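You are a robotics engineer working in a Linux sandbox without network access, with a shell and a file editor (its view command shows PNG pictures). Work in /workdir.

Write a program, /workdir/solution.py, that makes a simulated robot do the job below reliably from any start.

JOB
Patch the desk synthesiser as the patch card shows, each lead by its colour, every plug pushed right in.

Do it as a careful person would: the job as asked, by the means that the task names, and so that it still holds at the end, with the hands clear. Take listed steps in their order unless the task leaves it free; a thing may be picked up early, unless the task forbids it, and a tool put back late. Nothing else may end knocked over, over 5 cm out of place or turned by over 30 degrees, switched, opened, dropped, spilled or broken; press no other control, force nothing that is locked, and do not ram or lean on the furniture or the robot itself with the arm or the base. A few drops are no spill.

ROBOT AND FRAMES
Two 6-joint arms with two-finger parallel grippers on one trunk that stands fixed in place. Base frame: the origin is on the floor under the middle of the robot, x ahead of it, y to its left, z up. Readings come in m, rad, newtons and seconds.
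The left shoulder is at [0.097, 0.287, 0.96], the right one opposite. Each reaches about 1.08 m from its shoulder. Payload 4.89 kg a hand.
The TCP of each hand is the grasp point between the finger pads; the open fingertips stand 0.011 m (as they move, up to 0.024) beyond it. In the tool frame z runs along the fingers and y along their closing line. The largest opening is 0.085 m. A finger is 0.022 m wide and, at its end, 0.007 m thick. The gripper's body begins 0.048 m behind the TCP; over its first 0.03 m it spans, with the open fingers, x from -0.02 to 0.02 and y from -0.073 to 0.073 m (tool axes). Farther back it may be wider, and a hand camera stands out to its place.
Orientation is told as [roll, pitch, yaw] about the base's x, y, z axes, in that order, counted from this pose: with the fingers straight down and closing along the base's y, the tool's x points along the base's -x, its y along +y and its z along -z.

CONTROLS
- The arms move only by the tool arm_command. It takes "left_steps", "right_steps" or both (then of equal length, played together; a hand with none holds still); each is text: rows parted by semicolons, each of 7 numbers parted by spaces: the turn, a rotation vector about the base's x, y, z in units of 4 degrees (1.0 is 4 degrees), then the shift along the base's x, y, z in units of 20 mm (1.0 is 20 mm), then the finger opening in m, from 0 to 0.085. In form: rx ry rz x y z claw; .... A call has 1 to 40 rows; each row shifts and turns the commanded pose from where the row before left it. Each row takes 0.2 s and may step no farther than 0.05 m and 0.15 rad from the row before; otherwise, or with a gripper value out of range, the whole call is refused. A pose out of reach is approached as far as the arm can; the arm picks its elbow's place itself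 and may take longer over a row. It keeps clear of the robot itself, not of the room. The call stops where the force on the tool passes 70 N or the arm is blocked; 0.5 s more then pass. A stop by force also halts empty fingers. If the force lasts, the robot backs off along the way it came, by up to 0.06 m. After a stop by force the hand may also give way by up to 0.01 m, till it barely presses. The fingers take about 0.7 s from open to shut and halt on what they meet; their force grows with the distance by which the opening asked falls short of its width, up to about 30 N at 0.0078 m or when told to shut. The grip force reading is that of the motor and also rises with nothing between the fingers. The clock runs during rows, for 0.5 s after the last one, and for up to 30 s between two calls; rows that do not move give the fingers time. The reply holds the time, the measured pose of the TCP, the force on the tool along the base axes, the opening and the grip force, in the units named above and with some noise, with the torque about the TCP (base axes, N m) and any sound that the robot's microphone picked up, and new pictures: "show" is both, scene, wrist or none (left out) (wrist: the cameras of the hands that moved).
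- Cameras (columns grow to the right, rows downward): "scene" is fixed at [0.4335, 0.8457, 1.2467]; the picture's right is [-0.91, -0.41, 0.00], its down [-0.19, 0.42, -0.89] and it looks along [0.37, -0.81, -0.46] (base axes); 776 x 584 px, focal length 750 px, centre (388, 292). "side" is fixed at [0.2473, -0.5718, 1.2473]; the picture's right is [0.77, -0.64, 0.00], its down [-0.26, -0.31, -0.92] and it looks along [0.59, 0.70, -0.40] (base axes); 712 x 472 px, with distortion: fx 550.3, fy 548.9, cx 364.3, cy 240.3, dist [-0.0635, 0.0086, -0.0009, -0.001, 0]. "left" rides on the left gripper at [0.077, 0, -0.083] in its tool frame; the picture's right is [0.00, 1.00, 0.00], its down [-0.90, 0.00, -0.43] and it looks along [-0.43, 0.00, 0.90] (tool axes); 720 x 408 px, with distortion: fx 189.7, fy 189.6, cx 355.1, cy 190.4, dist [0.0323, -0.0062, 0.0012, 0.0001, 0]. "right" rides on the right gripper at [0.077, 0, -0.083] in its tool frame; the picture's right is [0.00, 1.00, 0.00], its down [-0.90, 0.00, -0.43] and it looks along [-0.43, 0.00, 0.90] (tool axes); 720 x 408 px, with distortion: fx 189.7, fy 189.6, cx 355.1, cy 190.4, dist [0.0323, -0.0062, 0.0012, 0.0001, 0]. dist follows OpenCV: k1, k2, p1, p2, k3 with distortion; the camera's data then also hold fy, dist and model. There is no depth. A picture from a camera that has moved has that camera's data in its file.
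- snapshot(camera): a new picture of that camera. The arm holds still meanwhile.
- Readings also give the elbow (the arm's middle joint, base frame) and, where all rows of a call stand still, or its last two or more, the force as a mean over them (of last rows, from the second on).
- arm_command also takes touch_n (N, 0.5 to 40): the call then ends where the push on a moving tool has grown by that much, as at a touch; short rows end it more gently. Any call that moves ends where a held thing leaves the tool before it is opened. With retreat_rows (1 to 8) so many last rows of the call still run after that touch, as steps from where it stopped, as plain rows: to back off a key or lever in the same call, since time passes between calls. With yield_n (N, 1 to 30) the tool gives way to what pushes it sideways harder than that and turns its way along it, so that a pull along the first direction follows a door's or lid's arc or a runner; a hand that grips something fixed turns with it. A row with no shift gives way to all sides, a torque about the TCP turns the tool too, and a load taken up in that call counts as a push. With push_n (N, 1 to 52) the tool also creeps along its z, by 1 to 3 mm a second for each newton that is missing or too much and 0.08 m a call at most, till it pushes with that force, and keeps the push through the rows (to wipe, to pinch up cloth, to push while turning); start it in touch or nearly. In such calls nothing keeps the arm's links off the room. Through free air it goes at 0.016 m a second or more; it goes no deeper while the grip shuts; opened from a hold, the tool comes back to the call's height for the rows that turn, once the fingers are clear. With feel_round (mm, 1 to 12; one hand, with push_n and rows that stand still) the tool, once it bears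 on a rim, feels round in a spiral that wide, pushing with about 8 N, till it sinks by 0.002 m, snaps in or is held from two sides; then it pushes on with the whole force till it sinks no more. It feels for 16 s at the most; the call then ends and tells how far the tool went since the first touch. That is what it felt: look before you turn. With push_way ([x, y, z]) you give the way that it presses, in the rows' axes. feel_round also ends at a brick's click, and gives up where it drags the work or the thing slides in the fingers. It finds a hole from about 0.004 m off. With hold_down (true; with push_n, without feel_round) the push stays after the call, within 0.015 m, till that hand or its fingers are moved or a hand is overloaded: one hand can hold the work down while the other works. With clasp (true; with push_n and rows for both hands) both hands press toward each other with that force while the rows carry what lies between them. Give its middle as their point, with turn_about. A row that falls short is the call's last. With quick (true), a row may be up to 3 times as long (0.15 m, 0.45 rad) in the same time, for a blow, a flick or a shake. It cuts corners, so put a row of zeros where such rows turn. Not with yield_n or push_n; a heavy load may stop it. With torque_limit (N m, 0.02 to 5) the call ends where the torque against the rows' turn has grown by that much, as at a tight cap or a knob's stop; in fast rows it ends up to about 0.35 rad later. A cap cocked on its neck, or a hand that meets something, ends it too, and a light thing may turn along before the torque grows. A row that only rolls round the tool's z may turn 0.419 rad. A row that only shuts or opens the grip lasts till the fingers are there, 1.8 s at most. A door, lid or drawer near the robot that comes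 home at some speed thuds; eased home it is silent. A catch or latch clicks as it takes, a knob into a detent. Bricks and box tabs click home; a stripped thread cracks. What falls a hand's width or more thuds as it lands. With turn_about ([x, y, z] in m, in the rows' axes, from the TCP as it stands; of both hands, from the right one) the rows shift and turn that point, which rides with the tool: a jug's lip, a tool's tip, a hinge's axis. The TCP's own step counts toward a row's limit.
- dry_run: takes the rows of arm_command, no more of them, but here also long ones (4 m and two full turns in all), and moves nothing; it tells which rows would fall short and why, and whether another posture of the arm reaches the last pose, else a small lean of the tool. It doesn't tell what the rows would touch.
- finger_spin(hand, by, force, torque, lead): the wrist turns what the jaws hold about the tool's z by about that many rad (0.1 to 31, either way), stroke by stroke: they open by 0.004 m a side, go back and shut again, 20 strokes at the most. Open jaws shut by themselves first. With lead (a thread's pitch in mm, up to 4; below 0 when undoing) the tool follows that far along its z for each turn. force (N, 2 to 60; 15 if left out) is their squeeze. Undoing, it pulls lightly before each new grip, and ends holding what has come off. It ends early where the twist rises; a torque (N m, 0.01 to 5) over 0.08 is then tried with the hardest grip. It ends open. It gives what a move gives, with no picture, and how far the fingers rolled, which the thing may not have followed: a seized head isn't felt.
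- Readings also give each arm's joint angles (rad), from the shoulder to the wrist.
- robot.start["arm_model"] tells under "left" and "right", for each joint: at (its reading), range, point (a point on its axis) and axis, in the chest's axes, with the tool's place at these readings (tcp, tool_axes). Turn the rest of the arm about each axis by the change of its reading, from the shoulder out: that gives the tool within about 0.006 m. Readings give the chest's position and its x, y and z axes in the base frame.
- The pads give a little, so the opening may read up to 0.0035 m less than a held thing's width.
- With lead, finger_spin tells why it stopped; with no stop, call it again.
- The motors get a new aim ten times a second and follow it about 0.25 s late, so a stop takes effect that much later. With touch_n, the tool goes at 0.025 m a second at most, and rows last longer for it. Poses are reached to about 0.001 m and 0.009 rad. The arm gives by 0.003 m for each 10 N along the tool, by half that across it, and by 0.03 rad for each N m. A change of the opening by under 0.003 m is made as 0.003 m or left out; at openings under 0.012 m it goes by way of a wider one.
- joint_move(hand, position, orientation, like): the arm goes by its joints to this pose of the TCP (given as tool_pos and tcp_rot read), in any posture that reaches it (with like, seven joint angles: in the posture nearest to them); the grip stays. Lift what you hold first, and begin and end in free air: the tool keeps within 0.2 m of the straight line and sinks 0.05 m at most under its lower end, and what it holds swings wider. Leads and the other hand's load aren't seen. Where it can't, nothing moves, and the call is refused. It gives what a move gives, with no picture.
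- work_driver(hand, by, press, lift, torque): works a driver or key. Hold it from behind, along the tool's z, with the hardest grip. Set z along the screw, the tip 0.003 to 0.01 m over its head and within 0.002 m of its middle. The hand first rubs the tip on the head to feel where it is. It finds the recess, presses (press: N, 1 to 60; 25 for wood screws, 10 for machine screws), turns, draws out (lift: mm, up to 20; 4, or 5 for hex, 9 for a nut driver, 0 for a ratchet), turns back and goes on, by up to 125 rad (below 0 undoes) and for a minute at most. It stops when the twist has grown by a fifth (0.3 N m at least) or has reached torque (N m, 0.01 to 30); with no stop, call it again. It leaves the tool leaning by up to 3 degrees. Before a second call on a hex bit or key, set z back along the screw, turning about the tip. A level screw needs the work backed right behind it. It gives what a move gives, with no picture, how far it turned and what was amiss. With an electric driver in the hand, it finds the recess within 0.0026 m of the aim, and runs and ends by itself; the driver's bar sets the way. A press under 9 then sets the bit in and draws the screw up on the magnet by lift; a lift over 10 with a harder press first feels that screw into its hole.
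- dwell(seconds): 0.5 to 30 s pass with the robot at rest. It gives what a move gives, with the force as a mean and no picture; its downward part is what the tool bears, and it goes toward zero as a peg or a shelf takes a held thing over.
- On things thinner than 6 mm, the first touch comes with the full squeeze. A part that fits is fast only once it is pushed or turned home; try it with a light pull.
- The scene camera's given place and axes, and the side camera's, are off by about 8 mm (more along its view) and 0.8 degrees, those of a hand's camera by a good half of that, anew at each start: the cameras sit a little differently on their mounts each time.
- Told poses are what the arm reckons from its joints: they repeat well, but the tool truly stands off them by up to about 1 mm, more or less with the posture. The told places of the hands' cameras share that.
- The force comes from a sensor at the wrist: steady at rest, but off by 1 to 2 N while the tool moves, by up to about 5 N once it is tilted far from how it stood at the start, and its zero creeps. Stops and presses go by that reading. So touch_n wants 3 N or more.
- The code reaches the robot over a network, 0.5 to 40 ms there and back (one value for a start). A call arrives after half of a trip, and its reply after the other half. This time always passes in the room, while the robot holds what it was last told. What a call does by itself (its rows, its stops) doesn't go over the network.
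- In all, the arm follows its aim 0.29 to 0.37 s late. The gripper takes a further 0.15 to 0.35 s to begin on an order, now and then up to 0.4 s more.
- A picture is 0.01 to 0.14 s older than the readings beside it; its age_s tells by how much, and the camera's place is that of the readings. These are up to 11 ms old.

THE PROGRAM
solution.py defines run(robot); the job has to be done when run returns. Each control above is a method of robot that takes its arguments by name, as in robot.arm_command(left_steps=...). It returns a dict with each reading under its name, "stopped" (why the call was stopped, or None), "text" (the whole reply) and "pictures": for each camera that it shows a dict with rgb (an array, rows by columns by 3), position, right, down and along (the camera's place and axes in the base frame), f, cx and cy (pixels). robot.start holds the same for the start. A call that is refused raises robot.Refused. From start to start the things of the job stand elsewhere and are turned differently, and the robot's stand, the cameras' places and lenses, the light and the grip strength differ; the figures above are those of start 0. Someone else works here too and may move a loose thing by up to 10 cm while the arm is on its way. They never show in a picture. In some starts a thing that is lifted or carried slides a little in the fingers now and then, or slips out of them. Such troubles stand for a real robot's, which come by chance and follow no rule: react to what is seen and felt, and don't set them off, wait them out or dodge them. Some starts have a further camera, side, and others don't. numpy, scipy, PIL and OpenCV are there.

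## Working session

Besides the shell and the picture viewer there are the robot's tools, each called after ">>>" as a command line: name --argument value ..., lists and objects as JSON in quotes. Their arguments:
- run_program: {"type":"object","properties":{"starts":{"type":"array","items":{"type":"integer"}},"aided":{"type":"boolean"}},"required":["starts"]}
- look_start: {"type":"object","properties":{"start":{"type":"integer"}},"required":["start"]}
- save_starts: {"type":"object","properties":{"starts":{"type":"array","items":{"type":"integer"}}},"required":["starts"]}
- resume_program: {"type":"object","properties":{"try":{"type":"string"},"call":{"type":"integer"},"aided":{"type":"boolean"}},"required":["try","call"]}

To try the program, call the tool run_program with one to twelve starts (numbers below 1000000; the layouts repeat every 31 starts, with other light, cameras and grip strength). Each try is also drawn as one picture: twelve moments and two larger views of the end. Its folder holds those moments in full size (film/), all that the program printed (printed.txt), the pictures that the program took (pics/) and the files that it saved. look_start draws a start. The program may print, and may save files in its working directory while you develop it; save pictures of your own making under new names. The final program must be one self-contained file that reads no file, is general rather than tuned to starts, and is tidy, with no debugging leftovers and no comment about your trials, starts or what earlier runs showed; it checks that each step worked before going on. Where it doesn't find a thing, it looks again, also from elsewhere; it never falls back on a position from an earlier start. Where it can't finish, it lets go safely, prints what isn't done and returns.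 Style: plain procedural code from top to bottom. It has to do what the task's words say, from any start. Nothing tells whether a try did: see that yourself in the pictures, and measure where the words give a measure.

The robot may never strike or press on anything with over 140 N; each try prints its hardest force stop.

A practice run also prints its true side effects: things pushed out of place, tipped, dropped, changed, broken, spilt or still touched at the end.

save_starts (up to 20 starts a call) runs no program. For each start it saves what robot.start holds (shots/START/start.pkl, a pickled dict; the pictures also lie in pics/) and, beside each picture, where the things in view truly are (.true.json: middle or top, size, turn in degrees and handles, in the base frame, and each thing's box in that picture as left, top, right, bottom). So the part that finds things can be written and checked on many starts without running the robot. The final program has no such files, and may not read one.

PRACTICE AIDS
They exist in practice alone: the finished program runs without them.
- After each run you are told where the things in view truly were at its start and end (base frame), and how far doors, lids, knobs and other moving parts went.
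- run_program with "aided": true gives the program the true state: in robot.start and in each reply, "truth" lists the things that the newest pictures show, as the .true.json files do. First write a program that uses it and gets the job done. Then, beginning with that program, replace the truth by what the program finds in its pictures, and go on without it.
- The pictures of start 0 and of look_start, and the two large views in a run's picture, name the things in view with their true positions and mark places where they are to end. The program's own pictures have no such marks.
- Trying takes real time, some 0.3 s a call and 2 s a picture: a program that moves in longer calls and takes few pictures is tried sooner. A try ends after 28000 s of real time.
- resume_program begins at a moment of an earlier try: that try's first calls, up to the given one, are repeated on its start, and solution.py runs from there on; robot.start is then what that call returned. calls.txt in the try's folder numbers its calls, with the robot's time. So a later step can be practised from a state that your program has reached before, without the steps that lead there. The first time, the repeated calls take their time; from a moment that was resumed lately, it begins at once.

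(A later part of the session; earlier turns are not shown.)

```bash
cd /workdir/dev; cat p4_job.py
```

```text
# ---------------------------------------------------------------- the survey

def before_panel(job, place, yaw, lean, roll=0.0):
    """A hand's pose given from the panel."""
    return np.r_[on_panel(job['panel'], place), job['panel'][3] + yaw, lean, roll]


def survey(job):
    """Find the synthesiser and measure it, the cameras' mounts and their colour casts."""
    for shift in ([0, 0, 0], [-0.06, 0, 0.08], [0.03, 0, -0.04]):
        views = []
        for hand in HANDS:
            move(job, hand, [shifted(park_pose(hand), shift)])
            views.append(mounted(snapshot(job, hand), np.zeros(6)))
        job['panel'], likeness = search_panel(views, panel_pattern(), np.array([0.84, 0.0, JACK_GUESS, 0.0]),
                                              (0.18, 0.22, 0.8), (0.008, 0.006, 0.05))
        if likeness < 0.35:
            continue
        job['casts'] = {hand: table_colour(view, job['panel']) for hand, view in zip(HANDS, views)}
        pictures = []
        for hand in HANDS:
            take_turn(job, hand)
            for across, back, up, yaw, lean in [(-0.14, -0.135, 0.12, -0.5, 0.65), (-0.03, -0.135, 0.10, 0.3, 0.65),
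                                                (-0.06, -0.065, 0.05, 0.0, 0.2), (-0.06, -0.12, 0.087, -0.1, 0.9)]:
                move(job, hand, [before_panel(job, [SIDE[hand] * across, back, up], SIDE[hand] * yaw, lean)])
                picture = snapshot(job, hand)
                picture['free'] = free_pixels(mounted(picture, np.zeros(6)), pose_of(job, hand)[:3])
                pictures.append((hand, picture))
        job['panel'], job['mounts'], good = calibrate(pictures, job['panel'])
        if good:
            job['front'] = learn_front([mounted(picture, job['mounts'][hand]) for hand, picture in pictures], job['panel'])
            return True
    return False


def read_card(job):
    """Look at the card from above the synthesiser. Returns its patch, or None."""
    x, y = job['panel'][:2]
    guess = np.array([x + 0.32, y, table_height(job) + 0.004, 0.0])
    for hand in HANDS[::-1]:
        take_turn(job, hand)
        for ahead, aside, height, yaw, lean in [(0.10, 0.03, 0.31, -0.09, 0.75), (0.04, 0.10, 0.34, -0.3, 0.85),
                                                (0.0, 0.12, 0.34, 0.1, 0.9)]:
            poses = [at_height(job, np.array([x + ahead - back, y + SIDE[hand] * aside, 0, SIDE[hand] * yaw, lean, 0]),
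                               height) for back in np.arange(0.0, 0.3, 0.01)]
            job['claw'][hand] = WIDE_OPEN
            travel(job, hand, first_in_reach(hand, poses))
            job['claw'][hand] = OPENING
            patch = card_in_view(mounted(snapshot(job, hand), job['mounts'][hand]), guess)
            if patch:
                return patch
    return None


def viewing_pose(job, hand, across):
    """A pose above the front of the case from which the hand's camera sees the panel."""
    across = SIDE[hand] * np.clip(SIDE[hand] * across, -0.11, 0.02)
    return first_in_reach(hand, [before_panel(job, [across, -back, 0.10], 0.0, 0.65) for back in (0.10, 0.13, 0.17)])


def update_panel(job, hand):
    """Measure the panel anew from a viewing pose, or else from farther back. Returns the view, or None."""
    for back in (0.0, 0.05, 0.05):
        if back:
            move(job, hand, [shifted(pose_of(job, hand), back * (0.4 * UP - heading(job['panel'][3])))], stride=0.02)
        view = look(job, hand)
        panel = track_panel(view, job['front'], job['panel'])
        if panel is not None:
            job['panel'] = panel
            return view
    return None


# ---------------------------------------------------------------- finding a plug

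def floor_under(job, view, place):
    """The height of the tray or the table, whichever lies round the place."""
    steps = np.arange(-0.02, 0.021, 0.002)
    around = level_grid(place, 0.0, steps, steps)
    on_tray = seen_at(view, 'wood', around).sum() > seen_at(view, 'table', around).sum()
    return table_height(job) + TRAY_FLOOR * on_tray


def loose_plugs(job, view, colour, centre, span):
    """This colour's plugs that lie near the centre: the clear ones first, and of those the farthest from the case."""
    found = []
    level = np.r_[centre[:2], table_height(job) + TRAY_FLOOR + RADIUS]
    for plug in spot_shapes([view], colour, plug_zones, level, span)[:6]:
        sight = plug[:3] - view['eye']
        plug[:3] += sight * (floor_under(job, view, plug[:3]) + RADIUS - plug[2]) / sight[2]
        for start in (plug, np.r_[plug[:3] - 0.009 * heading(plug[3]), plug[3] + np.pi, 0.0]):
            pose, likeness = fit_plug(view, colour, start)
            if likeness > 0.85 and abs(pose[1]) < 0.55 and case_gap(job, pose[:3]) > 0:
                found.append((likeness, pose))
    plugs, ranks = [], []
    for likeness, pose in sorted(found, key=lambda entry: -entry[0]):
        if not near_any(pose, plugs, 0.016):
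            plugs.append(pose)
            ranks.append((likeness < 0.94) - case_gap(job, pose[:3]))
    return [plugs[index] for index in np.argsort(ranks)]


def hand_for(job, place):
    return 'left' if place[1] > 0.3 * job['panel'][1] else 'right'


def overview(job, place):
    """A view down on the place from above everything."""
    hand = hand_for(job, place)
    poses = [at_height(job, np.array([place[0] - back, place[1], 0.0, 0.0, lean, 0.0]), TRAVEL_HEIGHT)
             for back, lean in [(0.0, 0.15), (0.03, 0.3), (0.07, 0.4), (0.12, 0.5), (0.2, 0.6)]]
    take_turn(job, hand)
    travel(job, hand, first_in_reach(hand, poses))
    return look(job, hand)


def search_places(job):
    """Places that cover the table round the synthesiser, those beside it first."""
    return [job['panel'][:3] + [ahead, side * aside, 0.0]
            for ahead, aside in [(0.06, 0.30), (-0.11, 0.12), (-0.10, 0.34), (0.18, 0.30)] for side in (-1, 1)]


def close_look(job, colour, plug):
    """Hover over a plug. Returns the hand, the view and the plug as seen there, or None."""
    hand = hand_for(job, plug)
    yaws = [plug[3]] if abs(plug[3]) < 2.0 else []
    poses = [np.r_[plug[:3] + height * UP + ahead * heading(yaw), yaw, lean, 0.0]
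             for ahead, lean in [(0.015, GRIP_LEAN), (-0.01, 0.45)]
             for yaw in yaws + [wrap(plug[3] + np.pi), 0.0] for height in (0.045, 0.07, 0.10, 0.135)]
    poses = [pose for pose in poses if in_reach(hand, pose) and route_gap(job, [pose], OPENING) > 0.010]
    if not poses:
        return None
    take_turn(job, hand)
    travel(job, hand, poses[0])
    view = look(job, hand)
    plugs = loose_plugs(job, view, colour, plug, 0.06)
    return (hand, view, min(plugs, key=lambda seen: np.linalg.norm(seen[:3] - plug[:3]))) if plugs else None


def find_grip(job, colour, failed):
    """Look for a loose plug of this colour that can be gripped: where its lead was last seen, then all over the table.

    Returns the hand, the view, the plug and the grip, or None. Places where it was no use are kept in failed.
    """
    last = job['last_seen'].setdefault(colour, job['panel'][:3])
    for place in [last] + sorted(search_places(job), key=lambda place: np.linalg.norm(place - last)):
        for plug in loose_plugs(job, overview(job, place), colour, place, 0.24):
            found = None if near_any(plug, failed, 0.008) else close_look(job, colour, plug)
            grip = found and choose_grip(job, *found)
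            if grip:
                job['last_seen'][colour] = found[2][:3]
                return *found, grip
            failed.append(plug)
    return None


# ---------------------------------------------------------------- taking a plug

def grip_pose(plug, lean=GRIP_LEAN, roll=0.0, reverse=False):
    return np.r_[plug[:3] - GRIP_BACK * heading(plug[3]), wrap(plug[3] + np.pi * reverse), lean, roll]


def finger_trouble(job, view, pose, side, opening):
    """The share of a fingertip's landing place that cables or the tray's rim take up."""
    def patch(length, inner, outer):
        return level_grid(pose[:3], pose[3], np.arange(-length, length, 0.001), side * np.arange(inner, outer, 0.001))

    on_tray = pose[2] > table_height(job) + RADIUS + TRAY_FLOOR / 2
    outer = opening / 2 + 0.008
    cables = seen_at(view, 'lead', patch(0.012, 0.009, outer)) > 0.45
    margin = 0.005 * on_tray
    other_floor = seen_at(view, 'table' if on_tray else 'wood', patch(0.012 + margin, 0.009, outer + margin)) > 0.6
    return max(cables.mean(), other_floor.mean())


def grip_fits(job, hand, pose, opening, gap):
    return (in_reach(hand, pose) and plugs_gap(job, pose[:3]) > 0.05 + gap
            and route_gap(job, [pose, shifted(pose, 0.04 * UP)], opening) > gap)


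def choose_grip(job, hand, view, plug):
    """The best (pose, opening, neat) for taking the plug, or None. Only a neat grip is fit for plugging in."""
    grips = []
    pose = grip_pose(plug)
    for opening in (OPENING, NARROW):
        trouble = max(finger_trouble(job, view, pose, side, opening) for side in (-1, 1))
        if grip_fits(job, hand, pose, opening, 0.003):
            grips.append((trouble * 20 + (opening < OPENING) * 0.5, pose, opening, True))
    for reverse, roll in product((False, True), (0.0, 0.28, -0.28, 0.4, -0.4)):
        pose = grip_pose(plug, 0.03, roll, reverse)
        low_sides = [-np.sign(roll)] if roll else [-1, 1]
        trouble = max(finger_trouble(job, view, pose, side, NARROW) for side in low_sides)
        if grip_fits(job, hand, pose, NARROW, 0.003):
            grips.append((1.3 + min(trouble * 10, 1.0) + 2 * abs(roll) + reverse, pose, NARROW, False))
    return min(grips, key=lambda grip: grip[0])[1:] if grips else None


def lowest_corner(pose, opening):
    return hand_points(pose, opening)[:, 2].min()


def feel_floor(job, hand, pose, floor):
    """Lower the hand over this pose until it touches. Returns the fingertips' height there, or None."""
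    opening = job['now'][hand + '_grip_width']
    down = shifted(pose, (floor - lowest_corner(pose, opening)) * UP)
    if not move(job, hand, [shifted(down, 0.014 * UP)], stride=0.005, rest=0, touch_n=5):
        if not move(job, hand, [shifted(down, -0.008 * UP)], stride=0.0012, rest=0, touch_n=3):
            return None
    return lowest_corner(pose_of(job, hand), opening)


def pick(job, hand, plug, pose, opening):
    """Pinch the plug with the fingertips on the floor beside it.

    Returns how far its axis lies above the pinch point, or None where the fingers came down on something else.
    """
    floor = plug[2] - RADIUS
    job['claw'][hand] = opening
    travel(job, hand, shifted(pose, 0.03 * UP))
    felt = feel_floor(job, hand, pose, floor)
    if felt is None or felt > floor + 0.009:
        return None
    nudge(job, hand, (0.0007 - (opening / 2 - RADIUS) * abs(np.sin(pose[5]))) * UP, rest=0)
    set_fingers(job, hand, 0.0)
    return felt + RADIUS - pose_of(job, hand)[2] if abs(felt - floor) < 0.002 else None


def free_spot(job, hand, view, pose):
    """A pose nearby where the held plug would lie flat, with room for a neat grip."""
    steps = np.arange(-0.15, 0.151, 0.01)
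    spots = level_grid(pose[:3], 0.0, steps, steps).reshape(-1, 3)
    yaws = [pose[3] * share for share in (1.0, 0.6, 0.3, 0.0)]
    tries = sorted(((np.linalg.norm(spot - pose[:3]) + 0.04 * abs(yaw - pose[3]), spot, yaw)
                    for spot in spots if spot[0] > 0.64 for yaw in yaws), key=lambda entry: entry[0])
    for width, gap in ((0.028, 0.015), (0.022, 0.006), (0.012, 0.006)):
        for _, spot, yaw in tries:
            area = level_grid(np.r_[spot[:2], table_height(job) + RADIUS], yaw, np.arange(-0.036, 0.036, 0.003),
                              np.arange(-width, width + 0.001, 0.003))
            for name, floor in (('wood', TRAY_FLOOR), ('table', 0.0)):
                place = at_height(job, np.r_[spot, yaw, GRIP_LEAN, 0.0], floor + RADIUS)
                if (seen_at(view, name, area + floor * UP) > 0.5).mean() > 0.985 \
                        and grip_fits(job, hand, place, OPENING, gap):
                    return place
    return at_height(job, before_panel(job, [-SIDE[hand] * 0.12, -0.14, 0], 0.0, GRIP_LEAN), RADIUS)


def lay_down(job, hand, view, height):
    """Carry the held plug at this height to a free spot, and leave it there. Returns where it was left."""
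    start = pose_of(job, hand)
    spot = free_spot(job, hand, view, start)
    goal = np.r_[spot[:4], start[4:]] if height < CARRY_HEIGHT else spot
    carry(job, hand, at_height(job, goal, height), height)
    if holds_plug(job, hand):
        feel_floor(job, hand, goal, spot[2] - RADIUS)
        nudge(job, hand, 0.0012 * UP, rest=0)
    let_go(job, hand)
    return pose_of(job, hand)[:3]


def let_go(job, hand):
    """Open the fingers a little and draw them straight back."""
    set_fingers(job, hand, NARROW)
    pose = pose_of(job, hand)
    move(job, hand, [shifted(pose, -0.022 * aim(*pose[3:])[:, 2])], stride=0.008, rest=0)


def carry(job, hand, goal, height):
    """Lift the held plug and take it to the goal, round the synthesiser rather than over it.

    From among the cables before the panel it goes slowly, and lets go if something catches.
    """
    start = pose_of(job, hand)
    lifted = at_height(job, start, height)
    across, back, _ = from_panel(job['panel'], start[:3])
    routes = [[lifted, goal]]
    for aside in (0.0, 0.03, 0.06):
        out = np.sign(across) * aside
        corners = [np.r_[on_panel(job['panel'], [across + out, depth, 0])[:2], lifted[2:]]
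                   for depth in (back, min(back, -0.09))]
        routes.append([lifted] + corners + [goal])

    def gap(route):
        pins = np.array([pose[:3] + (TIP + GRIP_BACK) * heading(pose[3]) for pose in steps_along(route, 0.015)])
        return min(route_gap(job, route, 2 * RADIUS), case_gap(job, pins))

    wanted = min(0.02, gap([lifted]) - 0.001, gap([goal]) - 0.001)
    route = next((route for route in routes if gap(route) > wanted), max(routes, key=gap))
    guard = {'touch_n': 10} if abs(across) < CASE_HIGH[0] + 0.02 else {}
    if move(job, hand, route, stride=0.02, **guard):
        let_go(job, hand)


def tug_lead(job, colour, failed):
    """Take a lead whose plug cannot be got at by its cable, and draw it away from the case. Returns the hand."""
    last = job['last_seen'][colour]
    views = [overview(job, last + [-0.03, aside, 0.0]) for aside in (-0.04, 0.04)]
    hand = hand_for(job, last)
    grips = []
    for piece in spot_shapes(views, colour, cable_zones, np.r_[last[:2], table_height(job) + 0.0045], 0.2):
        pose = np.r_[piece[:2], floor_under(job, views[0], piece[:3]) + RADIUS, wrap(2 * piece[3]) / 2, 0.05, 0.0]
        if pose[0] > 0.66 and not near_any(pose, failed, 0.012) and grip_fits(job, hand, pose, NARROW, 0.008):
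            trouble = np.mean([finger_trouble(job, view, pose, side, NARROW) for view in views for side in (-1, 1)])
            grips.append((case_gap(job, pose[:3]) + 0.5 * np.linalg.norm(pose[:2] - last[:2]) + 0.3 * trouble, pose))
    take_turn(job, hand)
    if grips:
        pose = min(grips, key=lambda grip: grip[0])[1]
        pick(job, hand, pose, pose, NARROW)
        lifted = shifted(pose_of(job, hand), 0.014 * UP)
        stops = [lifted, shifted(lifted, -0.075 * heading(job['panel'][3]))]
        if job['now'][hand + '_grip_width'] < 0.0015 or move(job, hand, stops, stride=0.004, touch_n=5):
            failed.append(pose)
        let_go(job, hand)
    return hand


# ---------------------------------------------------------------- plugging in

def pin_at(job, jack, hold, roll, depth, above=0.0):
    """The pose that holds the plug square to the panel, the tip of its pin at this depth in the jack."""
    level = turn('z', job['panel'][3]) @ turn('x', roll)
    pinch = on_panel(job['panel'], JACK_POINTS[jack] + [0, depth, above]) - level @ [hold['reach'], 0, hold['rise']]
    return np.r_[pinch, job['panel'][3], hold['lean'], roll]


def holding_poses(job, hand, jack):
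    """(cost, pose) of the ways for this hand to press on top of the case, those near the jack first."""
    tries = []
    for across, depth, yaw, lean, roll in product(np.linspace(-0.14, 0.14, 8), (0.08, 0.105), (0.3, 0.7, 1.1, 1.5),
                                                  (0.2, 0.5, 0.75), (0.0, 0.35)):
        pose = np.r_[on_panel(job['panel'], [across, depth, CASE_HIGH[2] + 0.006]),
                     -SIDE[hand] * yaw, lean, -SIDE[hand] * roll]
        if in_reach(hand, shifted(pose, 0.04 * UP)):
            points = hand_points(pose, 0.0)
            if case_gap(job, points[np.linalg.norm(points - pose[:3], axis=1) > 0.05]) > 0.012:
                tries.append((abs(across - JACK_POINTS[jack, 0]) + depth + 0.1 * lean ** 2 + 0.2 * roll, pose))
    return sorted(tries, key=lambda entry: entry[0])


def plan_hands(job, hand, jack, hold):
    """The roll of the hand that plugs in and the pose of the one that holds the case, or None where none fit."""
    holders = holding_poses(job, OTHER[hand], jack)
    most_roll = 0.35 if jack - int(SIDE[hand]) in job['taken'] else 0.65
    best = (np.inf, None)
    for roll in np.arange(0.0, most_roll, 0.1) * -SIDE[hand]:
        working = [pin_at(job, jack, hold, roll, PIN + 0.005), pin_at(job, jack, hold, roll, -0.04, 0.04)]
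        if not in_reach(hand, working[0]) or case_gap(job, arm_links(hand, working[0])[1:]) < ARM_RADIUS + 0.03:
            continue
        for cost, pose in holders:
            cost += 0.25 * abs(roll)
            if cost < best[0]:
                gap = min(hands_gap({hand: place, OTHER[hand]: pose}) for place in working)
                cost += 8 * max(0.035 - gap, 0)
                if gap > 0.025 and cost < best[0]:
                    best = (cost, (roll, pose))
    return best[1]


def hold_case(job, hand, pose):
    """Press the synthesiser down with this hand, so that a push on a plug does not slide it away."""
    job['claw'][hand] = 0.0
    above = shifted(pose, 0.035 * UP)
    move(job, hand, [shifted(above, 0.04 * UP - 0.08 * heading(pose[3])), above], rest=1)
    top = job['panel'][2] + CASE_HIGH[2]
    felt = feel_floor(job, hand, pose, top)
    if felt is None or abs(felt - top) > 0.005:
        return False
    play(job, hand, [np.zeros(6)] * 5, push_n=HOLD_DOWN, push_way=[0, 0, -1], hold_down=True)
    return True


def release_case(job, hand):
    pose = pose_of(job, hand)
    if pose[2] < park_pose(hand)[2] - 0.02:
        nudge(job, hand, 0.02 * UP, stride=0.005, rest=0)
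        job['claw'][hand] = OPENING
        move(job, hand, [shifted(pose, 0.07 * UP - 0.08 * heading(pose[3])), park_pose(hand)], rest=0)


def depth_past(job, hand, mouth):
    return (pose_of(job, hand)[:3] - mouth[:3]) @ heading(mouth[3])


def push_on(job, hand, mouth, resting, home):
    """Push the plug toward the depth where it should be home, giving way to side loads. Returns whether it snapped."""
    def load():
        force = job['now'][hand + '_force'] - resting
        return -force @ inward, force - (force @ inward) * inward

    inward = heading(mouth[3])
    for _ in range(10):
        depth, (push, aside) = depth_past(job, hand, mouth), load()
        if 'snap' in job['heard'] or push > HARDEST_PUSH or depth > home + 0.003:
            break
        step = np.clip(home + 0.004 - depth - push / STIFFNESS, 0.002, 0.006)
        nudge(job, hand, step * inward + np.clip(0.6 * aside / STIFFNESS, -0.001, 0.001), stride=0.0015, rest=1)
    nudge(job, hand, -max(load()[0], 0) / STIFFNESS * inward, stride=0.002, rest=0)
    return 'snap' in job['heard']


def push_from_behind(job, hand, mouth):
    """Close the fingers round the boot of a plug in the jack and push on its barrel. Returns whether it is home."""
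    inward = heading(mouth[3])
    home = PIN + GRIP_BACK - SHOULDER - FINGER_WIDTH / 2
    set_fingers(job, hand, 0.016)
    move(job, hand, [shifted(mouth, (home - PIN + 0.001) * inward)], stride=0.004, rest=0)
    set_fingers(job, hand, 0.006)
    resting = np.array(job['now'][hand + '_force'])
    if move(job, hand, [shifted(mouth, (home + 0.006) * inward)], stride=0.002, rest=0, touch_n=20):
        if abs(depth_past(job, hand, mouth) - home) < 0.002:
            return True
    return push_on(job, hand, mouth, resting, home)


def pin_is_in(job, hand, mouth):
    """Whether a jack holds the pin against a small shift to either side."""
    left = heading(mouth[3] + np.pi / 2)
    loads = []
    for shift in (0.002, -0.004, 0.002):
        nudge(job, hand, shift * left)
        loads.append(job['now'][hand + '_force'] @ left)
    return loads[1] - loads[0] > 4


def push_home(job, hand, mouth):
    """Feel the pin into the jack before it and push. Returns 'home', 'part way', or None where it did not enter."""
    inward = heading(mouth[3])
    move(job, hand, [shifted(mouth, -0.004 * inward)], stride=0.002)
    if np.linalg.norm(pose_of(job, hand)[:3] - mouth[:3]) > 0.008:
        return None
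    resting = np.array(job['now'][hand + '_force'])
    job['heard'].discard('snap')
    move(job, hand, [shifted(mouth, 0.009 * inward)], stride=0.0012, rest=0, touch_n=8)
    if depth_past(job, hand, mouth) < 0.0035:
        outcome = play(job, hand, [np.zeros(6)] * 5, feel_round=6, push_n=15, push_way=list(inward))
        if 'sank' not in str(outcome):
            return None
        mouth = np.r_[pose_of(job, hand)[:3] - depth_past(job, hand, mouth) * inward, mouth[3:]]
        move(job, hand, [shifted(mouth, depth_past(job, hand, mouth) * inward)], stride=0.001)
    if push_on(job, hand, mouth, resting, PIN):
        return 'home'
    if not pin_is_in(job, hand, mouth):
        return None
    return 'home' if push_from_behind(job, hand, mouth) else 'part way'


def held_colour(job, hand, view, hold):
    pose = pose_of(job, hand)
    spots = np.array(list(product(np.arange(-0.018, 0.008, 0.001), (-0.0015, 0.0015), [hold['rise'] + 0.003])))
    return colour_of(view, pose[:3] + spots @ plug_axes(np.r_[pose[:4], pose[4] - hold['lean']]).T)


def steady_case(job, hand, jack, hold):
    """From a viewing pose, have the other hand hold the case. Returns this hand's roll and last view, or None."""
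    for _ in range(3):
        if update_panel(job, hand) is None:
            return None
        planned = job['panel']
        plan = plan_hands(job, hand, jack, hold)
        if not plan:
            return None
        roll, holder = plan
        view = update_panel(job, hand) if hold_case(job, OTHER[hand], holder) else None
        if view and np.linalg.norm(job['panel'][:3] - planned[:3]) < 0.02:
            return roll, view
        release_case(job, OTHER[hand])
    return None


def plug_in(job, hand, colour, jack, hold):
    """Carry the held plug to the jack and push it in. Returns how far it went, as push_home does."""
    carry(job, hand, viewing_pose(job, hand, JACK_POINTS[jack, 0]), CARRY_HEIGHT)
    ready = holds_plug(job, hand) and steady_case(job, hand, jack, hold)
    if not ready or not holds_plug(job, hand) or held_colour(job, hand, ready[1], hold) != colour:
        return None
    roll = ready[0]
    approach = [(-0.04, 0.04), (-0.012, 0.014), (-0.006, 0.0)]
    move(job, hand, [pin_at(job, jack, hold, roll, *place) for place in approach], stride=0.02)
    panel = refit_panel(look(job, hand), job['panel'])
    job['panel'] = job['panel'] if panel is None else panel
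    return push_home(job, hand, pin_at(job, jack, hold, roll, 0.0)) if holds_plug(job, hand) else None


def back_off(job, hand):
    """Take both hands from the case."""
    pose = pose_of(job, hand)
    across, back, up = from_panel(job['panel'], pose[:3])
    stops = [before_panel(job, [across, -0.07, max(up, 0.045)], 0.0, GRIP_LEAN, pose[5])] if back > -0.07 else []
    move(job, hand, stops + [viewing_pose(job, hand, across)], stride=0.025)
    release_case(job, OTHER[hand])


def check_jacks(job, hand):
    """Look at the panel and note the jacks that have lost their plug. A pop with none empty casts doubt on all."""
    take_turn(job, hand)
    travel(job, hand, viewing_pose(job, hand, from_panel(job['panel'], pose_of(job, hand)[:3])[0]))
    view = update_panel(job, hand)
    barrel = np.linspace([0, 0, 0], [0, -SHOULDER, 0], 8)
    empty = [jack for jack, _ in (panel_dots(view, job['panel'], 0.002) if view else []) if jack in job['taken']
             and colour_of(view, on_panel(job['panel'], JACK_POINTS[jack] + barrel)) == 'white']
    for jack in empty:
        job['last_seen'][job['taken'].pop(jack)] = on_panel(job['panel'], JACK_POINTS[jack] - [0, 0.06, 0])
    if 'pop' in job['heard'] and not empty:
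        job['unsure'] |= set(job['taken'])
    job['unsure'] -= set(empty)
    job['heard'].discard('pop')


def put_back(job, hand, colour, jack):
    """After a try that failed, draw the plug from the jack and lay it down."""
    if holds_plug(job, hand):
        nudge(job, hand, -0.02 * heading(job['panel'][3]), stride=0.004)
    else:
        let_go(job, hand)
    job['last_seen'][colour] = pose_of(job, hand)[:3]
    back_off(job, hand)
    if holds_plug(job, hand):
        poses = [before_panel(job, [JACK_POINTS[jack, 0], -back, 0.05], 0.0, GRIP_LEAN) for back in (0.09, 0.12, 0.15)]
        move(job, hand, [first_in_reach(hand, poses)], stride=0.02)
        job['last_seen'][colour] = lay_down(job, hand, look(job, hand), CARRY_HEIGHT)


def try_plug(job, colour, jack, failed):
    """One try at getting a plug of this colour into the jack, or at least to a better place. Returns the hand used."""
    found = find_grip(job, colour, failed)
    if not found:
        return tug_lead(job, colour, failed)
    hand, view, plug, (pose, opening, neat) = found
    rise = pick(job, hand, plug, pose, opening)
    if not holds_plug(job, hand):
        failed.append(plug)
        let_go(job, hand)
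    elif not neat or rise is None:
        job['last_seen'][colour] = lay_down(job, hand, view, 0.035)
    else:
        hold = {'reach': TIP + GRIP_BACK, 'rise': rise, 'lean': pose_of(job, hand)[4]}
        reached = plug_in(job, hand, colour, jack, hold)
        if reached:
            job['taken'][jack] = colour
            job['unsure'] |= {jack} if reached != 'home' else set()
            let_go(job, hand)
            back_off(job, hand)
        else:
            put_back(job, hand, colour, jack)
    return hand


def patch_jack(job, colour, jack):
    failed = []
    for _ in range(10):
        if jack not in job['taken']:
            check_jacks(job, try_plug(job, colour, jack, failed))


def press_again(job, jack):
    """Push once more on the plug in this jack. Returns whether it is home."""
    hand = hand_for(job, on_panel(job['panel'], JACK_POINTS[jack]))
    hold = {'reach': TIP + GRIP_BACK, 'rise': 0.0, 'lean': GRIP_LEAN}
    take_turn(job, hand)
    job['claw'][hand] = NARROW
    travel(job, hand, viewing_pose(job, hand, JACK_POINTS[jack, 0]))
    ready = steady_case(job, hand, jack, hold)
    home = False
    if ready:
        stops = [pin_at(job, jack, hold, ready[0], *place) for place in [(-0.03, 0.05), (0.006, 0.02), (0.006, 0.0)]]
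        move(job, hand, stops[:2], stride=0.02)
        job['heard'].discard('snap')
        if not move(job, hand, stops[2:], stride=0.004, touch_n=6):
            home = push_from_behind(job, hand, pin_at(job, jack, hold, ready[0], 0.0))
        let_go(job, hand)
    back_off(job, hand)
    return home


# ---------------------------------------------------------------- the job

def order_of_work(job, patch):
    """(colour, jack) of all plugs: on each side the inner leads first, and of each lead the nearer jack."""
    def rank(lead):
        own = across.get(lead[0])
        return (sum(0 < other / own < 1 for other in across.values()), abs(own)) if own else (len(patch), 0.0)

    for place in search_places(job):
        unseen = [colour for colour, _, _ in patch if colour not in job['last_seen']]
        view = overview(job, place) if unseen else None
        for colour in unseen:
            for plug in loose_plugs(job, view, colour, place, 0.24)[:1]:
                job['last_seen'][colour] = plug[:3]
    across = {colour: from_panel(job['panel'], place)[0] for colour, place in job['last_seen'].items()}
    return [(colour, jack) for colour, *jacks in sorted(patch, key=rank)
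            for jack in sorted(jacks, key=lambda jack: abs(JACK_POINTS[jack, 0] - across.get(colour, 0.0)))]


def patch_all(job, work):
    """Plug in what is missing, and look the panel over, till all is in."""
    for _ in range(3):
        for colour, jack in work:
            patch_jack(job, colour, jack)
        for hand in HANDS:
            check_jacks(job, hand)
        job['unsure'] = {jack for jack in sorted(job['unsure']) if not press_again(job, jack)}
        if len(job['taken']) == len(work) and not job['unsure']:
            return


def run(robot):
    job = {'robot': robot, 'now': robot.start, 'claw': {hand: OPENING for hand in HANDS}, 'heard': set(),
           'taken': {}, 'unsure': set(), 'last_seen': {}}
    if not survey(job):
        print('Nothing is patched: the synthesiser was not found.')
        return
    patch = read_card(job)
    if not patch:
        print('Nothing is patched: the patch card could not be read.')
        return
    work = order_of_work(job, patch)
    try:
        patch_all(job, work)
    except robot.Refused as refusal:
        print('A move was refused:', refusal)
    for hand in HANDS:
        if holds_plug(job, hand):
            lay_down(job, hand, look(job, hand), CARRY_HEIGHT)
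        travel(job, hand, park_pose(hand))
    for colour, jack in work:
        if jack not in job['taken'] or jack in job['unsure']:
            print('Not done: the %s lead is not pushed home in %s.' % (colour, JACKS[jack]))
```

```bash
cd /workdir/dev; cat log_tail.py faults.py force_behind.py lv.py k10.py k11.py tr.py ed.py; ls /workdir /workdir/*/ | head -80
```

```text
import pickle as _pickle, time as _time
_LOG = []
_T0 = _time.time()
_TRACE = open('trace.txt', 'w')
def _say(*a):
    print(*a, file=_TRACE, flush=True)
def _r(x):
    if isinstance(x, np.ndarray): return '[' + ' '.join('%.4f' % v for v in x.ravel()) + ']' if x.size < 10 else '<arr>'
    if isinstance(x, (float, np.floating)): return '%.4f' % x
    if isinstance(x, dict): return '<d>' if len(x) > 5 else '{' + ', '.join('%s:%s' % (k, _r(v)) for k, v in x.items()) + '}'
    if isinstance(x, (list, tuple)): return '(' + ', '.join(_r(v) for v in x[:4]) + ')'
    return str(x)[:60]
_STACK = []
_CALLS = [0]
def _wrap(name):
    f = globals()[name]
    def g(job, *a, **k):
        _STACK.append(name)
        _say('  ' * len(_STACK) + '>', name, *[_r(x) for x in a], 'call', _CALLS[0], 't', job['now']['t'], 'real %d' % (_time.time() - _T0))
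        out = f(job, *a, **k)
        _say('  ' * len(_STACK) + '<', name, _r(out))
        _STACK.pop()
        return out
    globals()[name] = g
for _n in ['survey', 'overview', 'close_look', 'choose_grip', 'tug_lead', 'pin_is_in', 'free_spot', 'pick', 'feel_floor', 'lay_down', 'plug_in', 'patch_jack', 'update_panel', 'carry', 'read_card', 'held_colour', 'check_jacks', 'measure_hold', 'order_of_work', 'loose_plugs', 'push_from_behind', 'press_again', 'put_back', 'hold_case', 'push_home', 'plan_hands']:
    if _n in globals(): _wrap(_n)
_play = play
def play(job, hand, rows, **options):
    out = _play(job, hand, rows, **options)
    _CALLS[0] += -(-len(rows) // 40)
    n = job['now']
    if out or _STACK[-1:] in (['push_home'], ['pin_is_in'], ['tug_lead'], ['pick'], ['hold_case'], ['push_from_behind']) or 'heard' in n['text']:
        p = pose_of(job, hand)
        _say('  ' * len(_STACK) + '   .', hand[0], len(rows), 'P', (from_panel(job['panel'], p[:3]) * 1000).round(1) if 'panel' in job else '', np.degrees(p[3:]).round(1), 'F', n[hand + '_force'], 'w', n[hand + '_grip_width'], str(out)[:70] if out else '', [l for l in n['text'].splitlines() if 'heard' in l] or '')
    return out
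def snapshot(job, hand):
    r = job['robot'].snapshot(camera=hand)
    listen(job, r)
    _CALLS[0] += 1
    e = dict(tag='/'.join(_STACK), hand=hand, pic=r['pictures'][hand], truth=r.get('truth'), now={k: v for k, v in job['now'].items() if k not in ('pictures', 'truth')},
             job={k: (v.copy() if isinstance(v, (dict, set)) else v) for k, v in job.items() if k not in ('robot', 'now')}, call=_CALLS[0])
    _pickle.dump(e, open('v%03d.pkl' % len(_LOG), 'wb'))
    _say('  ' * len(_STACK) + '   # view', len(_LOG))
    _LOG.append(1)
    return r['pictures'][hand]

_FAILS = [0]
_plug_in = plug_in
def plug_in(job, *a):
    out = _plug_in(job, *a)
    _FAILS[0] += not out
    return out
_find = find_grip
def find_grip(job, *a):
    if _FAILS[0] > MAX_FAILS or job['now']['t'] > MAX_T:
        raise SystemError('dev stop')
    return _find(job, *a)
_run = run
def run(robot):
    try:
        _run(robot)
    except SystemError as e:
        print(e)
    print('fails', _FAILS[0], 'real %d' % (_time.time() - _T0))
MAX_FAILS, MAX_T = 3, 1200


# injected faults (practice only)
_RNG = [None]
def _rng(job):
    if _RNG[0] is None:
        _RNG[0] = np.random.default_rng(int(abs(job['robot'].start['left_tool_pos'][0] * 1e4) + abs(job['panel'][0] * 1e6)))
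    return _RNG[0]
_move = move
_IN_CARRY = [False]
def move(job, hand, stops, stride=0.04, rest=2, **options):
    if _STACK[-2:] == ['plug_in', 'carry'] and _rng(job).random() < P_DROP or \
            _STACK[-1:] == ['plug_in'] and len(stops) == 3 and _rng(job).random() < P_DROP / 2:
        poses = steps_along([pose_of(job, hand)] + list(stops), stride)
        k = int(_rng(job).integers(2, len(poses)))
        _move(job, hand, poses[1:k + 1], stride, 0)
        _say('FAULT drop at', (from_panel(job['panel'], pose_of(job, hand)[:3]) * 1000).round(0))
        job['claw'][hand] = 0.02
        play(job, hand, [np.zeros(6)] * 6)
        set_fingers(job, hand, 0.0)
        return 'slipped'
    return _move(job, hand, stops, stride, rest, **options)
_pick = pick
def pick(job, hand, plug, pose, opening):
    u = _rng(job).random()
    neat = pose[4] > 0.1
    if neat and u < P_SLIDE:
        d = _rng(job).uniform(0.003, 0.009) * _rng(job).choice([-1, 1])
        _say('FAULT slide %.1f' % (d * 1000))
        pose = shifted(pose, -d * heading(pose[3]))
    rise = _pick(job, hand, plug, pose, opening)
    if neat and rise is not None and u > 1 - P_TILT:
        d = _rng(job).uniform(0.002, 0.007) * _rng(job).choice([-1, 1])
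        _say('FAULT rise %.1f' % (d * 1000))
        rise += d
    return rise
P_DROP, P_SLIDE, P_TILT = 0.25, 0.25, 0.2
MAX_FAILS, MAX_T = 14, 1700

_push_on = push_on
_FB = [0]
def push_on(job, hand, mouth, resting, home):
    if home == PIN:
        _FB[0] += 1
        if _FB[0] % 5 != 0:
            extra = (0.0, 0.002, 0.004, 0.001)[_FB[0] % 4]
            if extra: nudge(job, hand, extra * heading(mouth[3]), stride=0.0015, rest=1)
            push = (resting - job['now'][hand + '_force']) @ heading(mouth[3])
            nudge(job, hand, -max(push, 0) / STIFFNESS * heading(mouth[3]), stride=0.002, rest=0)
            return 'snap' in job['heard']
    return _push_on(job, hand, mouth, resting, home)
_patch_all = patch_all
def patch_all(job, work):
    _patch_all(job, work)
    for jack in (5, 10):
        press_again(job, jack)
"""helpers to read logged runs"""
import pickle,re,glob,sys
exec(''.join(open('/workdir/dev/'+f).read() for f in ('p1_base.py','p2_plugs.py','p2b_card.py','p3_arms.py','p4_job.py')))
from sheet import sheet
np.set_printoptions(precision=4,suppress=True,linewidth=200)
def load(run,i): return pickle.load(open(f'/workdir/runs/{run}/v{i:03d}.pkl','rb'))
def view_of(e):
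    job=dict(e['job'],now=e['now']); h=e['hand']
    v=mounted(e['pic'],job['mounts'][h]); v.update(free=free_pixels(v,pose_of(job,h)[:3]),cast=job['casts'][h])
    v['open']=open_pixels(v,job['panel'],job['taken']); v['maps']=colour_maps(v); return job,v
def up(e,crop=None):
    im=e['pic']['rgb'][::-1,::-1,::-1]
    return (im[crop[0]:crop[1],crop[2]:crop[3]] if crop else im).copy()
def index(run):
    out=[];name=None;n=0;stack=''
    for l in open(f'/workdir/runs/{run}/trace.txt'):
        m=re.search(r'> patch_jack (\w+) (\d+)',l)
        if m: name=(m.group(1),int(m.group(2))); n=0
        if '> pick' in l: n+=1
        m=re.search(r'# view (\d+)',l)
        if m: out.append((int(m.group(1)),name,n))
    return out
def true_plugs(e,colour): return [t for t in e['truth'] or [] if t['name']==colour+' patch plug']
exec(open("lv.py").read())
# accuracy of close looks with the present code
E=[]
for run in sys.argv[1:]:
    for i,nm,n in index(run):
        if not nm: continue
        e=load(run,i)
        if not e['tag'].endswith('close_look'): continue
        job,v=view_of(e); P=pose_of(job,e['hand'])
        ps=loose_plugs(job,v,nm[0],P,0.06); tp=[t for t in true_plugs(e,nm[0]) if t['centre'][2]<0.77]
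        if not ps: print(run,i,'none'); continue
        p=min(ps,key=lambda p:np.linalg.norm(p[:2]-P[:2])); t=min(tp,key=lambda t:np.linalg.norm(t['centre']-p[:3]))
        d=(t['centre']-p[:3])@plug_axes(p)*1000; dy=(t['yaw']+90-np.degrees(p[3])+90)%180-90
        E.append(np.r_[d,dy])
E=np.array(E); print(len(E),E.mean(0),E.std(0),np.abs(E-E.mean(0)).max(0))
exec(open("lv.py").read())
ims=[];lab=[]
for run,lo,hi,col in [('014_start63',74,122,'yellow'),('014_start70',21,36,'blue'),('014_start70',95,112,'green'),('014_start77',120,134,'red'),('014_start83',102,123,'red'),('014_start83',155,170,'blue')]:
    es=[(i,load(run,i)) for i in range(lo,hi+1)]
    tp=[t['centre'] for i,e in es for t in true_plugs(e,col) if t['centre'][2]<0.77][-1]
    es=[(i,e) for i,e in es if e['tag'].split('/')[-1] in('overview','close_look')]
    es=[(i,e,np.array(e['pic']['position'])) for i,e in es]
    es=[x for x in es if np.linalg.norm(x[2][:2]-tp[:2]+[0.12,0])<0.17 and x[2][2]>0.9]
    a,b=min([(a,b) for a in es for b in es],key=lambda ab:abs(abs(ab[0][2][1]-ab[1][2][1])-0.09))
    (job,v1),(_,v2)=view_of(a[1]),view_of(b[1]); views=[v1,v2]; last=tp+[-0.03,0.02,0]; hand=hand_for(job,last); grips=[]
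    for piece in spot_shapes(views, col, cable_zones, np.r_[last[:2], table_height(job) + 0.0045], 0.2):
        pose = np.r_[piece[:2], floor_under(job, views[0], piece[:3]) + RADIUS, wrap(2 * piece[3]) / 2, 0.05, 0.0]
        ok=pose[0] > 0.66 and grip_fits(job, hand, pose, NARROW, 0.008)
        trouble = np.mean([finger_trouble(job, view, pose, side, NARROW) for view in views for side in (-1, 1)])
        grips.append(((not ok)+case_gap(job, pose[:3]) + 0.5 * np.linalg.norm(pose[:2] - last[:2]) + 0.3 * trouble, pose))
    grips.sort(key=lambda g:g[0])
    print(run,a[0],b[0],(a[2]-b[2]).round(2),[round(g[0],2) for g in grips])
    for v in views:
        st=np.arange(-0.13,0.13,0.0006); grid=level_grid(np.r_[last[:2]-[0.03,0],table_height(job)+0.0045],0,-st,-st)
        im=sample(v['rgb'].astype(np.float32),project(v,grid),0.0)[...,::-1].astype(np.uint8).copy()
        for k,(c,p) in enumerate(grips):
            q=lambda x:tuple(int((grid[0,0][j]-x[j])/0.0006) for j in (1,0))
            for s in(-1,1):
                o=s*0.011*heading(p[3]+np.pi/2); cv2.line(im,q(p[:3]+o+0.011*heading(p[3])),q(p[:3]+o-0.011*heading(p[3])),(255,0,255) if k==0 else (0,0,0) if c>1 else (255,255,0),2 if k==0 else 1)
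        ims.append(im); lab.append(run[-2:]+' '+col)
sheet(ims,'/workdir/view/k11.png',cols=4,w=434,labels=lab)
"""short summary of a run's trace"""
import re,sys
for run in sys.argv[1:]:
    print('==',run)
    line='';push=None
    for l in open(f'/workdir/runs/{run}/trace.txt'):
        m=re.search(r'> patch_jack (\w+ \d+) call (\d+) t (\S+) real (\d+)',l)
        if m:
            if line: print(line)
            line=f'{m.group(1)} c{m.group(2)} t{float(m.group(3)):.0f} r{m.group(4)}:'
        elif l.startswith('FAULT'): line+=' <'+re.sub(r' +',' ',l[6:].strip())+'>'
        elif '> overview' in l: line+=' o'
        elif '< close_look None' in l: line+=' c?'
        elif '< choose_grip None' in l: line+=' NOGRIP'
        elif '> tug_lead' in l: line+=' TUG'
        elif '< pin_is_in' in l: line+=' IN:'+l.split()[2]
        elif '> pick' in l:
            v=[float(x) for x in re.findall(r'\[(.*?)\]',l)[1].split()]; line+=' P(y%.1f l%.2f r%.2f w%s)'%(v[3],v[4],v[5],re.search(r'\] (\S+) call',l).group(1)[3:5])
        elif '< pick None' in l: line+='!'
        elif '> lay_down' in l: line+=' LD'
        elif '< update_panel None' in l: line+=' U?'
        elif '< hold_case False' in l: line+=' H?'
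        elif '< plan_hands' in l: line+=' roll'+(l.split('(')[1][:5] if '(' in l else 'NONE')
        elif '> push_home' in l: push=[]
        elif '> push_from_behind' in l:
            if push is None: push=['']
            push.append('B')
        elif '> press_again' in l: print(line); line='again '+l.split()[2]
        elif '< press_again' in l: line+=' ['+' '.join(push or [])+'] '+l.split()[2]; push=None
        elif '< held_colour' in l: line+='' if line.startswith(l.split()[2]) else ' COLOUR:'+l.split()[2]
        elif '< push_home' in l: line+=' ['+' '.join(push[1:])+']'; push=None
        elif '< plug_in None' in l or '< plug_in False' in l: line+=' FAIL'
        elif re.search(r'< (measure_hold)',l): line+=' '+l.strip()[2:70]
        elif push is not None:
            m=re.search(r'\. \w \d+ P \[(.*?)\] \[(.*?)\] F \[(.*?)\] w (\S+)(.*)',l)
            if m:
                p=[float(x) for x in m.group(1).split()]; f=[float(x) for x in m.group(3).split(',')]
                push.append('%.1f:%.0f%s'%(p[1],(f[0]**2+f[1]**2)**.5,'S' if 'snap' in l else 'F' if 'it sank' in l or 'felt' in l else 'x' if 'stopped' in l else ''))
        if 'heard' in l and 'snap' not in l: line+=' '+l[l.index('heard'):].strip()
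        if 'stopped' in l and 'changed by as' not in l and 'it sank' not in l: line+=' STOP<'+l[l.index('stopped'):].strip()[11:90]+'>'
    print(line)
import re
def sub(f,a,b):
    s=open(f).read(); assert s.count(a)==1,(f,a,s.count(a)); open(f,'w').write(s.replace(a,b))
def func(f,name,new):
    s=open(f).read()
    m=re.search(r'^def %s\(.*?(?=^\n\n(def |# ---)|\Z)'%name,s,re.S|re.M); assert m,name
    open(f,'w').write(s[:m.start()]+new.lstrip('\n')+s[m.end():])
/workdir:
__pycache__
dev
dev_backup_010
dev_backup_014
pics
runs
shots
solution.py
start0
view

/workdir/__pycache__/:
solution.cpython-313.pyc

/workdir/dev/:
ba.py
build.sh
c1.py
c2.py
c3.py
cam.py
card_probe.py
cardviews.pkl
ed.py
faults.py
force_behind.py
h1.py
h2.py
h3.py
h4.py
k1.py
k10.py
k11.py
k2.py
k3.py
k4.py
k5.py
k6.py
k7.py
k8.py
k9.py
layouts.pkl
log_tail.py
lv.py
p1_base.py
p2_plugs.py
p2b_card.py
p3_arms.py
p4_job.py
probe_lib.py
sheet.py
stats.py
survey_run.py
t1.py
t10.py
t2.py
t3.py
t4.py
t5.py
t6.py
t7.py
t8.py
t9.py
tr.py

/workdir/dev_backup_010/:
ba.py
build.sh
cam.py
layouts.pkl
log_tail.py
lv.py
p1_base.py
p2_plugs.py
p2b_card.py
p3_arms.py
p4_job.py
```

```bash
cd /workdir/dev; sed -i 's/last=tp+\[-0.03,0.02,0\]/last=np.array(tp)+[-0.03,0.02,0]/; s/np.linalg.norm(x\[2\]\[:2\]-tp\[:2\]+\[0.12,0\])/np.linalg.norm(x[2][:2]-np.array(tp[:2])+[0.12,0])/' k11.py; time python3 k11.py
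```

```text
014_start63 97 112 [ 0.07 -0.08  0.  ] [np.float64(0.2), np.float64(0.2), np.float64(0.26), np.float64(0.35), np.float64(0.37), np.float64(1.08), np.float64(1.11)]
014_start70 23 25 [-0.01 -0.09  0.  ] [np.float64(0.17), np.float64(0.27), np.float64(0.29), np.float64(1.05), np.float64(1.1), np.float64(1.29), np.float64(1.33)]
014_start70 97 99 [-0.08 -0.1  -0.  ] [np.float64(0.2), np.float64(1.1)]
014_start77 122 124 [-0.1  -0.08  0.  ] [np.float64(0.17), np.float64(0.17), np.float64(0.18), np.float64(0.29), np.float64(0.33)]
014_start83 104 117 [ 0.02 -0.09  0.  ] [np.float64(0.14), np.float64(0.17), np.float64(0.22), np.float64(0.23), np.float64(0.23), np.float64(0.24), np.float64(0.25), np.float64(0.26), np.float64(0.28)]
014_start83 155 158 [-0.02  0.06  0.04] [np.float64(0.25), np.float64(0.29), np.float64(1.06)]
real	0m2.600s
user	0m2.406s
sys	0m0.213s
```

```bash
cd /workdir/dev; sed -i 's/        E.append(np.r_\[d,dy\])/        E.append(np.r_[d,dy])\n        if abs(dy)>4: print(run,i,nm,d,dy,t)/' k10.py; ls ../runs; time python3 k10.py 013_start85 013_start90 013_start65 013_start75
```

```text
003_start0
004_start0
005_start0
006_start0
007_start0
008_start0
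008_start24
009_start0
010_start0
011_start32
011_start36
011_start39
011_start43
011_start47
011_start54
012_start47
012_start54
013_start65
013_start75
013_start79
013_start85
013_start90
013_start91
014_start63
014_start70
014_start77
014_start83
013_start85 20 ('blue', 10) [ 1.2555 -0.3818  0.5644] -5.509317845474698 {'name': 'blue patch plug', 'centre': [0.871, 0.24, 0.751], 'size': [0.011, 0.011, 0.05], 'yaw': -61.0, 'tilt': 87, 'foot_top_z': [0.742, 0.76]}
013_start85 22 ('blue', 10) [ 2.1832 -0.4882  0.5644] -7.028865251380552 {'name': 'blue patch plug', 'centre': [0.823, 0.258, 0.751], 'size': [0.011, 0.011, 0.05], 'yaw': -60.0, 'tilt': 87, 'foot_top_z': [0.742, 0.76]}
013_start90 34 ('white', 4) [0.8341 1.0057 0.108 ] 12.12839448878944 {'name': 'white patch plug', 'centre': [0.844, -0.228, 0.751], 'size': [0.011, 0.011, 0.05], 'yaw': -118.0, 'tilt': 87, 'foot_top_z': [0.743, 0.759]}
013_start75 34 ('white', 4) [1.0555 1.1526 0.4066] 11.999785946456598 {'name': 'white patch plug', 'centre': [0.903, -0.328, 0.751], 'size': [0.011, 0.011, 0.05], 'yaw': -99.0, 'tilt': 87, 'foot_top_z': [0.743, 0.759]}
013_start75 74 ('red', 9) [ 1.7203 -0.0516  0.4066] 64.80714411061564 {'name': 'red patch plug', 'centre': [0.906, 0.26, 0.751], 'size': [0.011, 0.011, 0.05], 'yaw': -5.0, 'tilt': 90, 'foot_top_z': [0.745, 0.756]}
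52 [ 2.0515  0.0434 -0.0206  1.4568] [0.6515 0.5136 0.5185 9.2752] [ 1.6054  1.1092  0.8713 63.3504]
real	0m19.648s
user	0m25.350s
sys	0m0.195s
```

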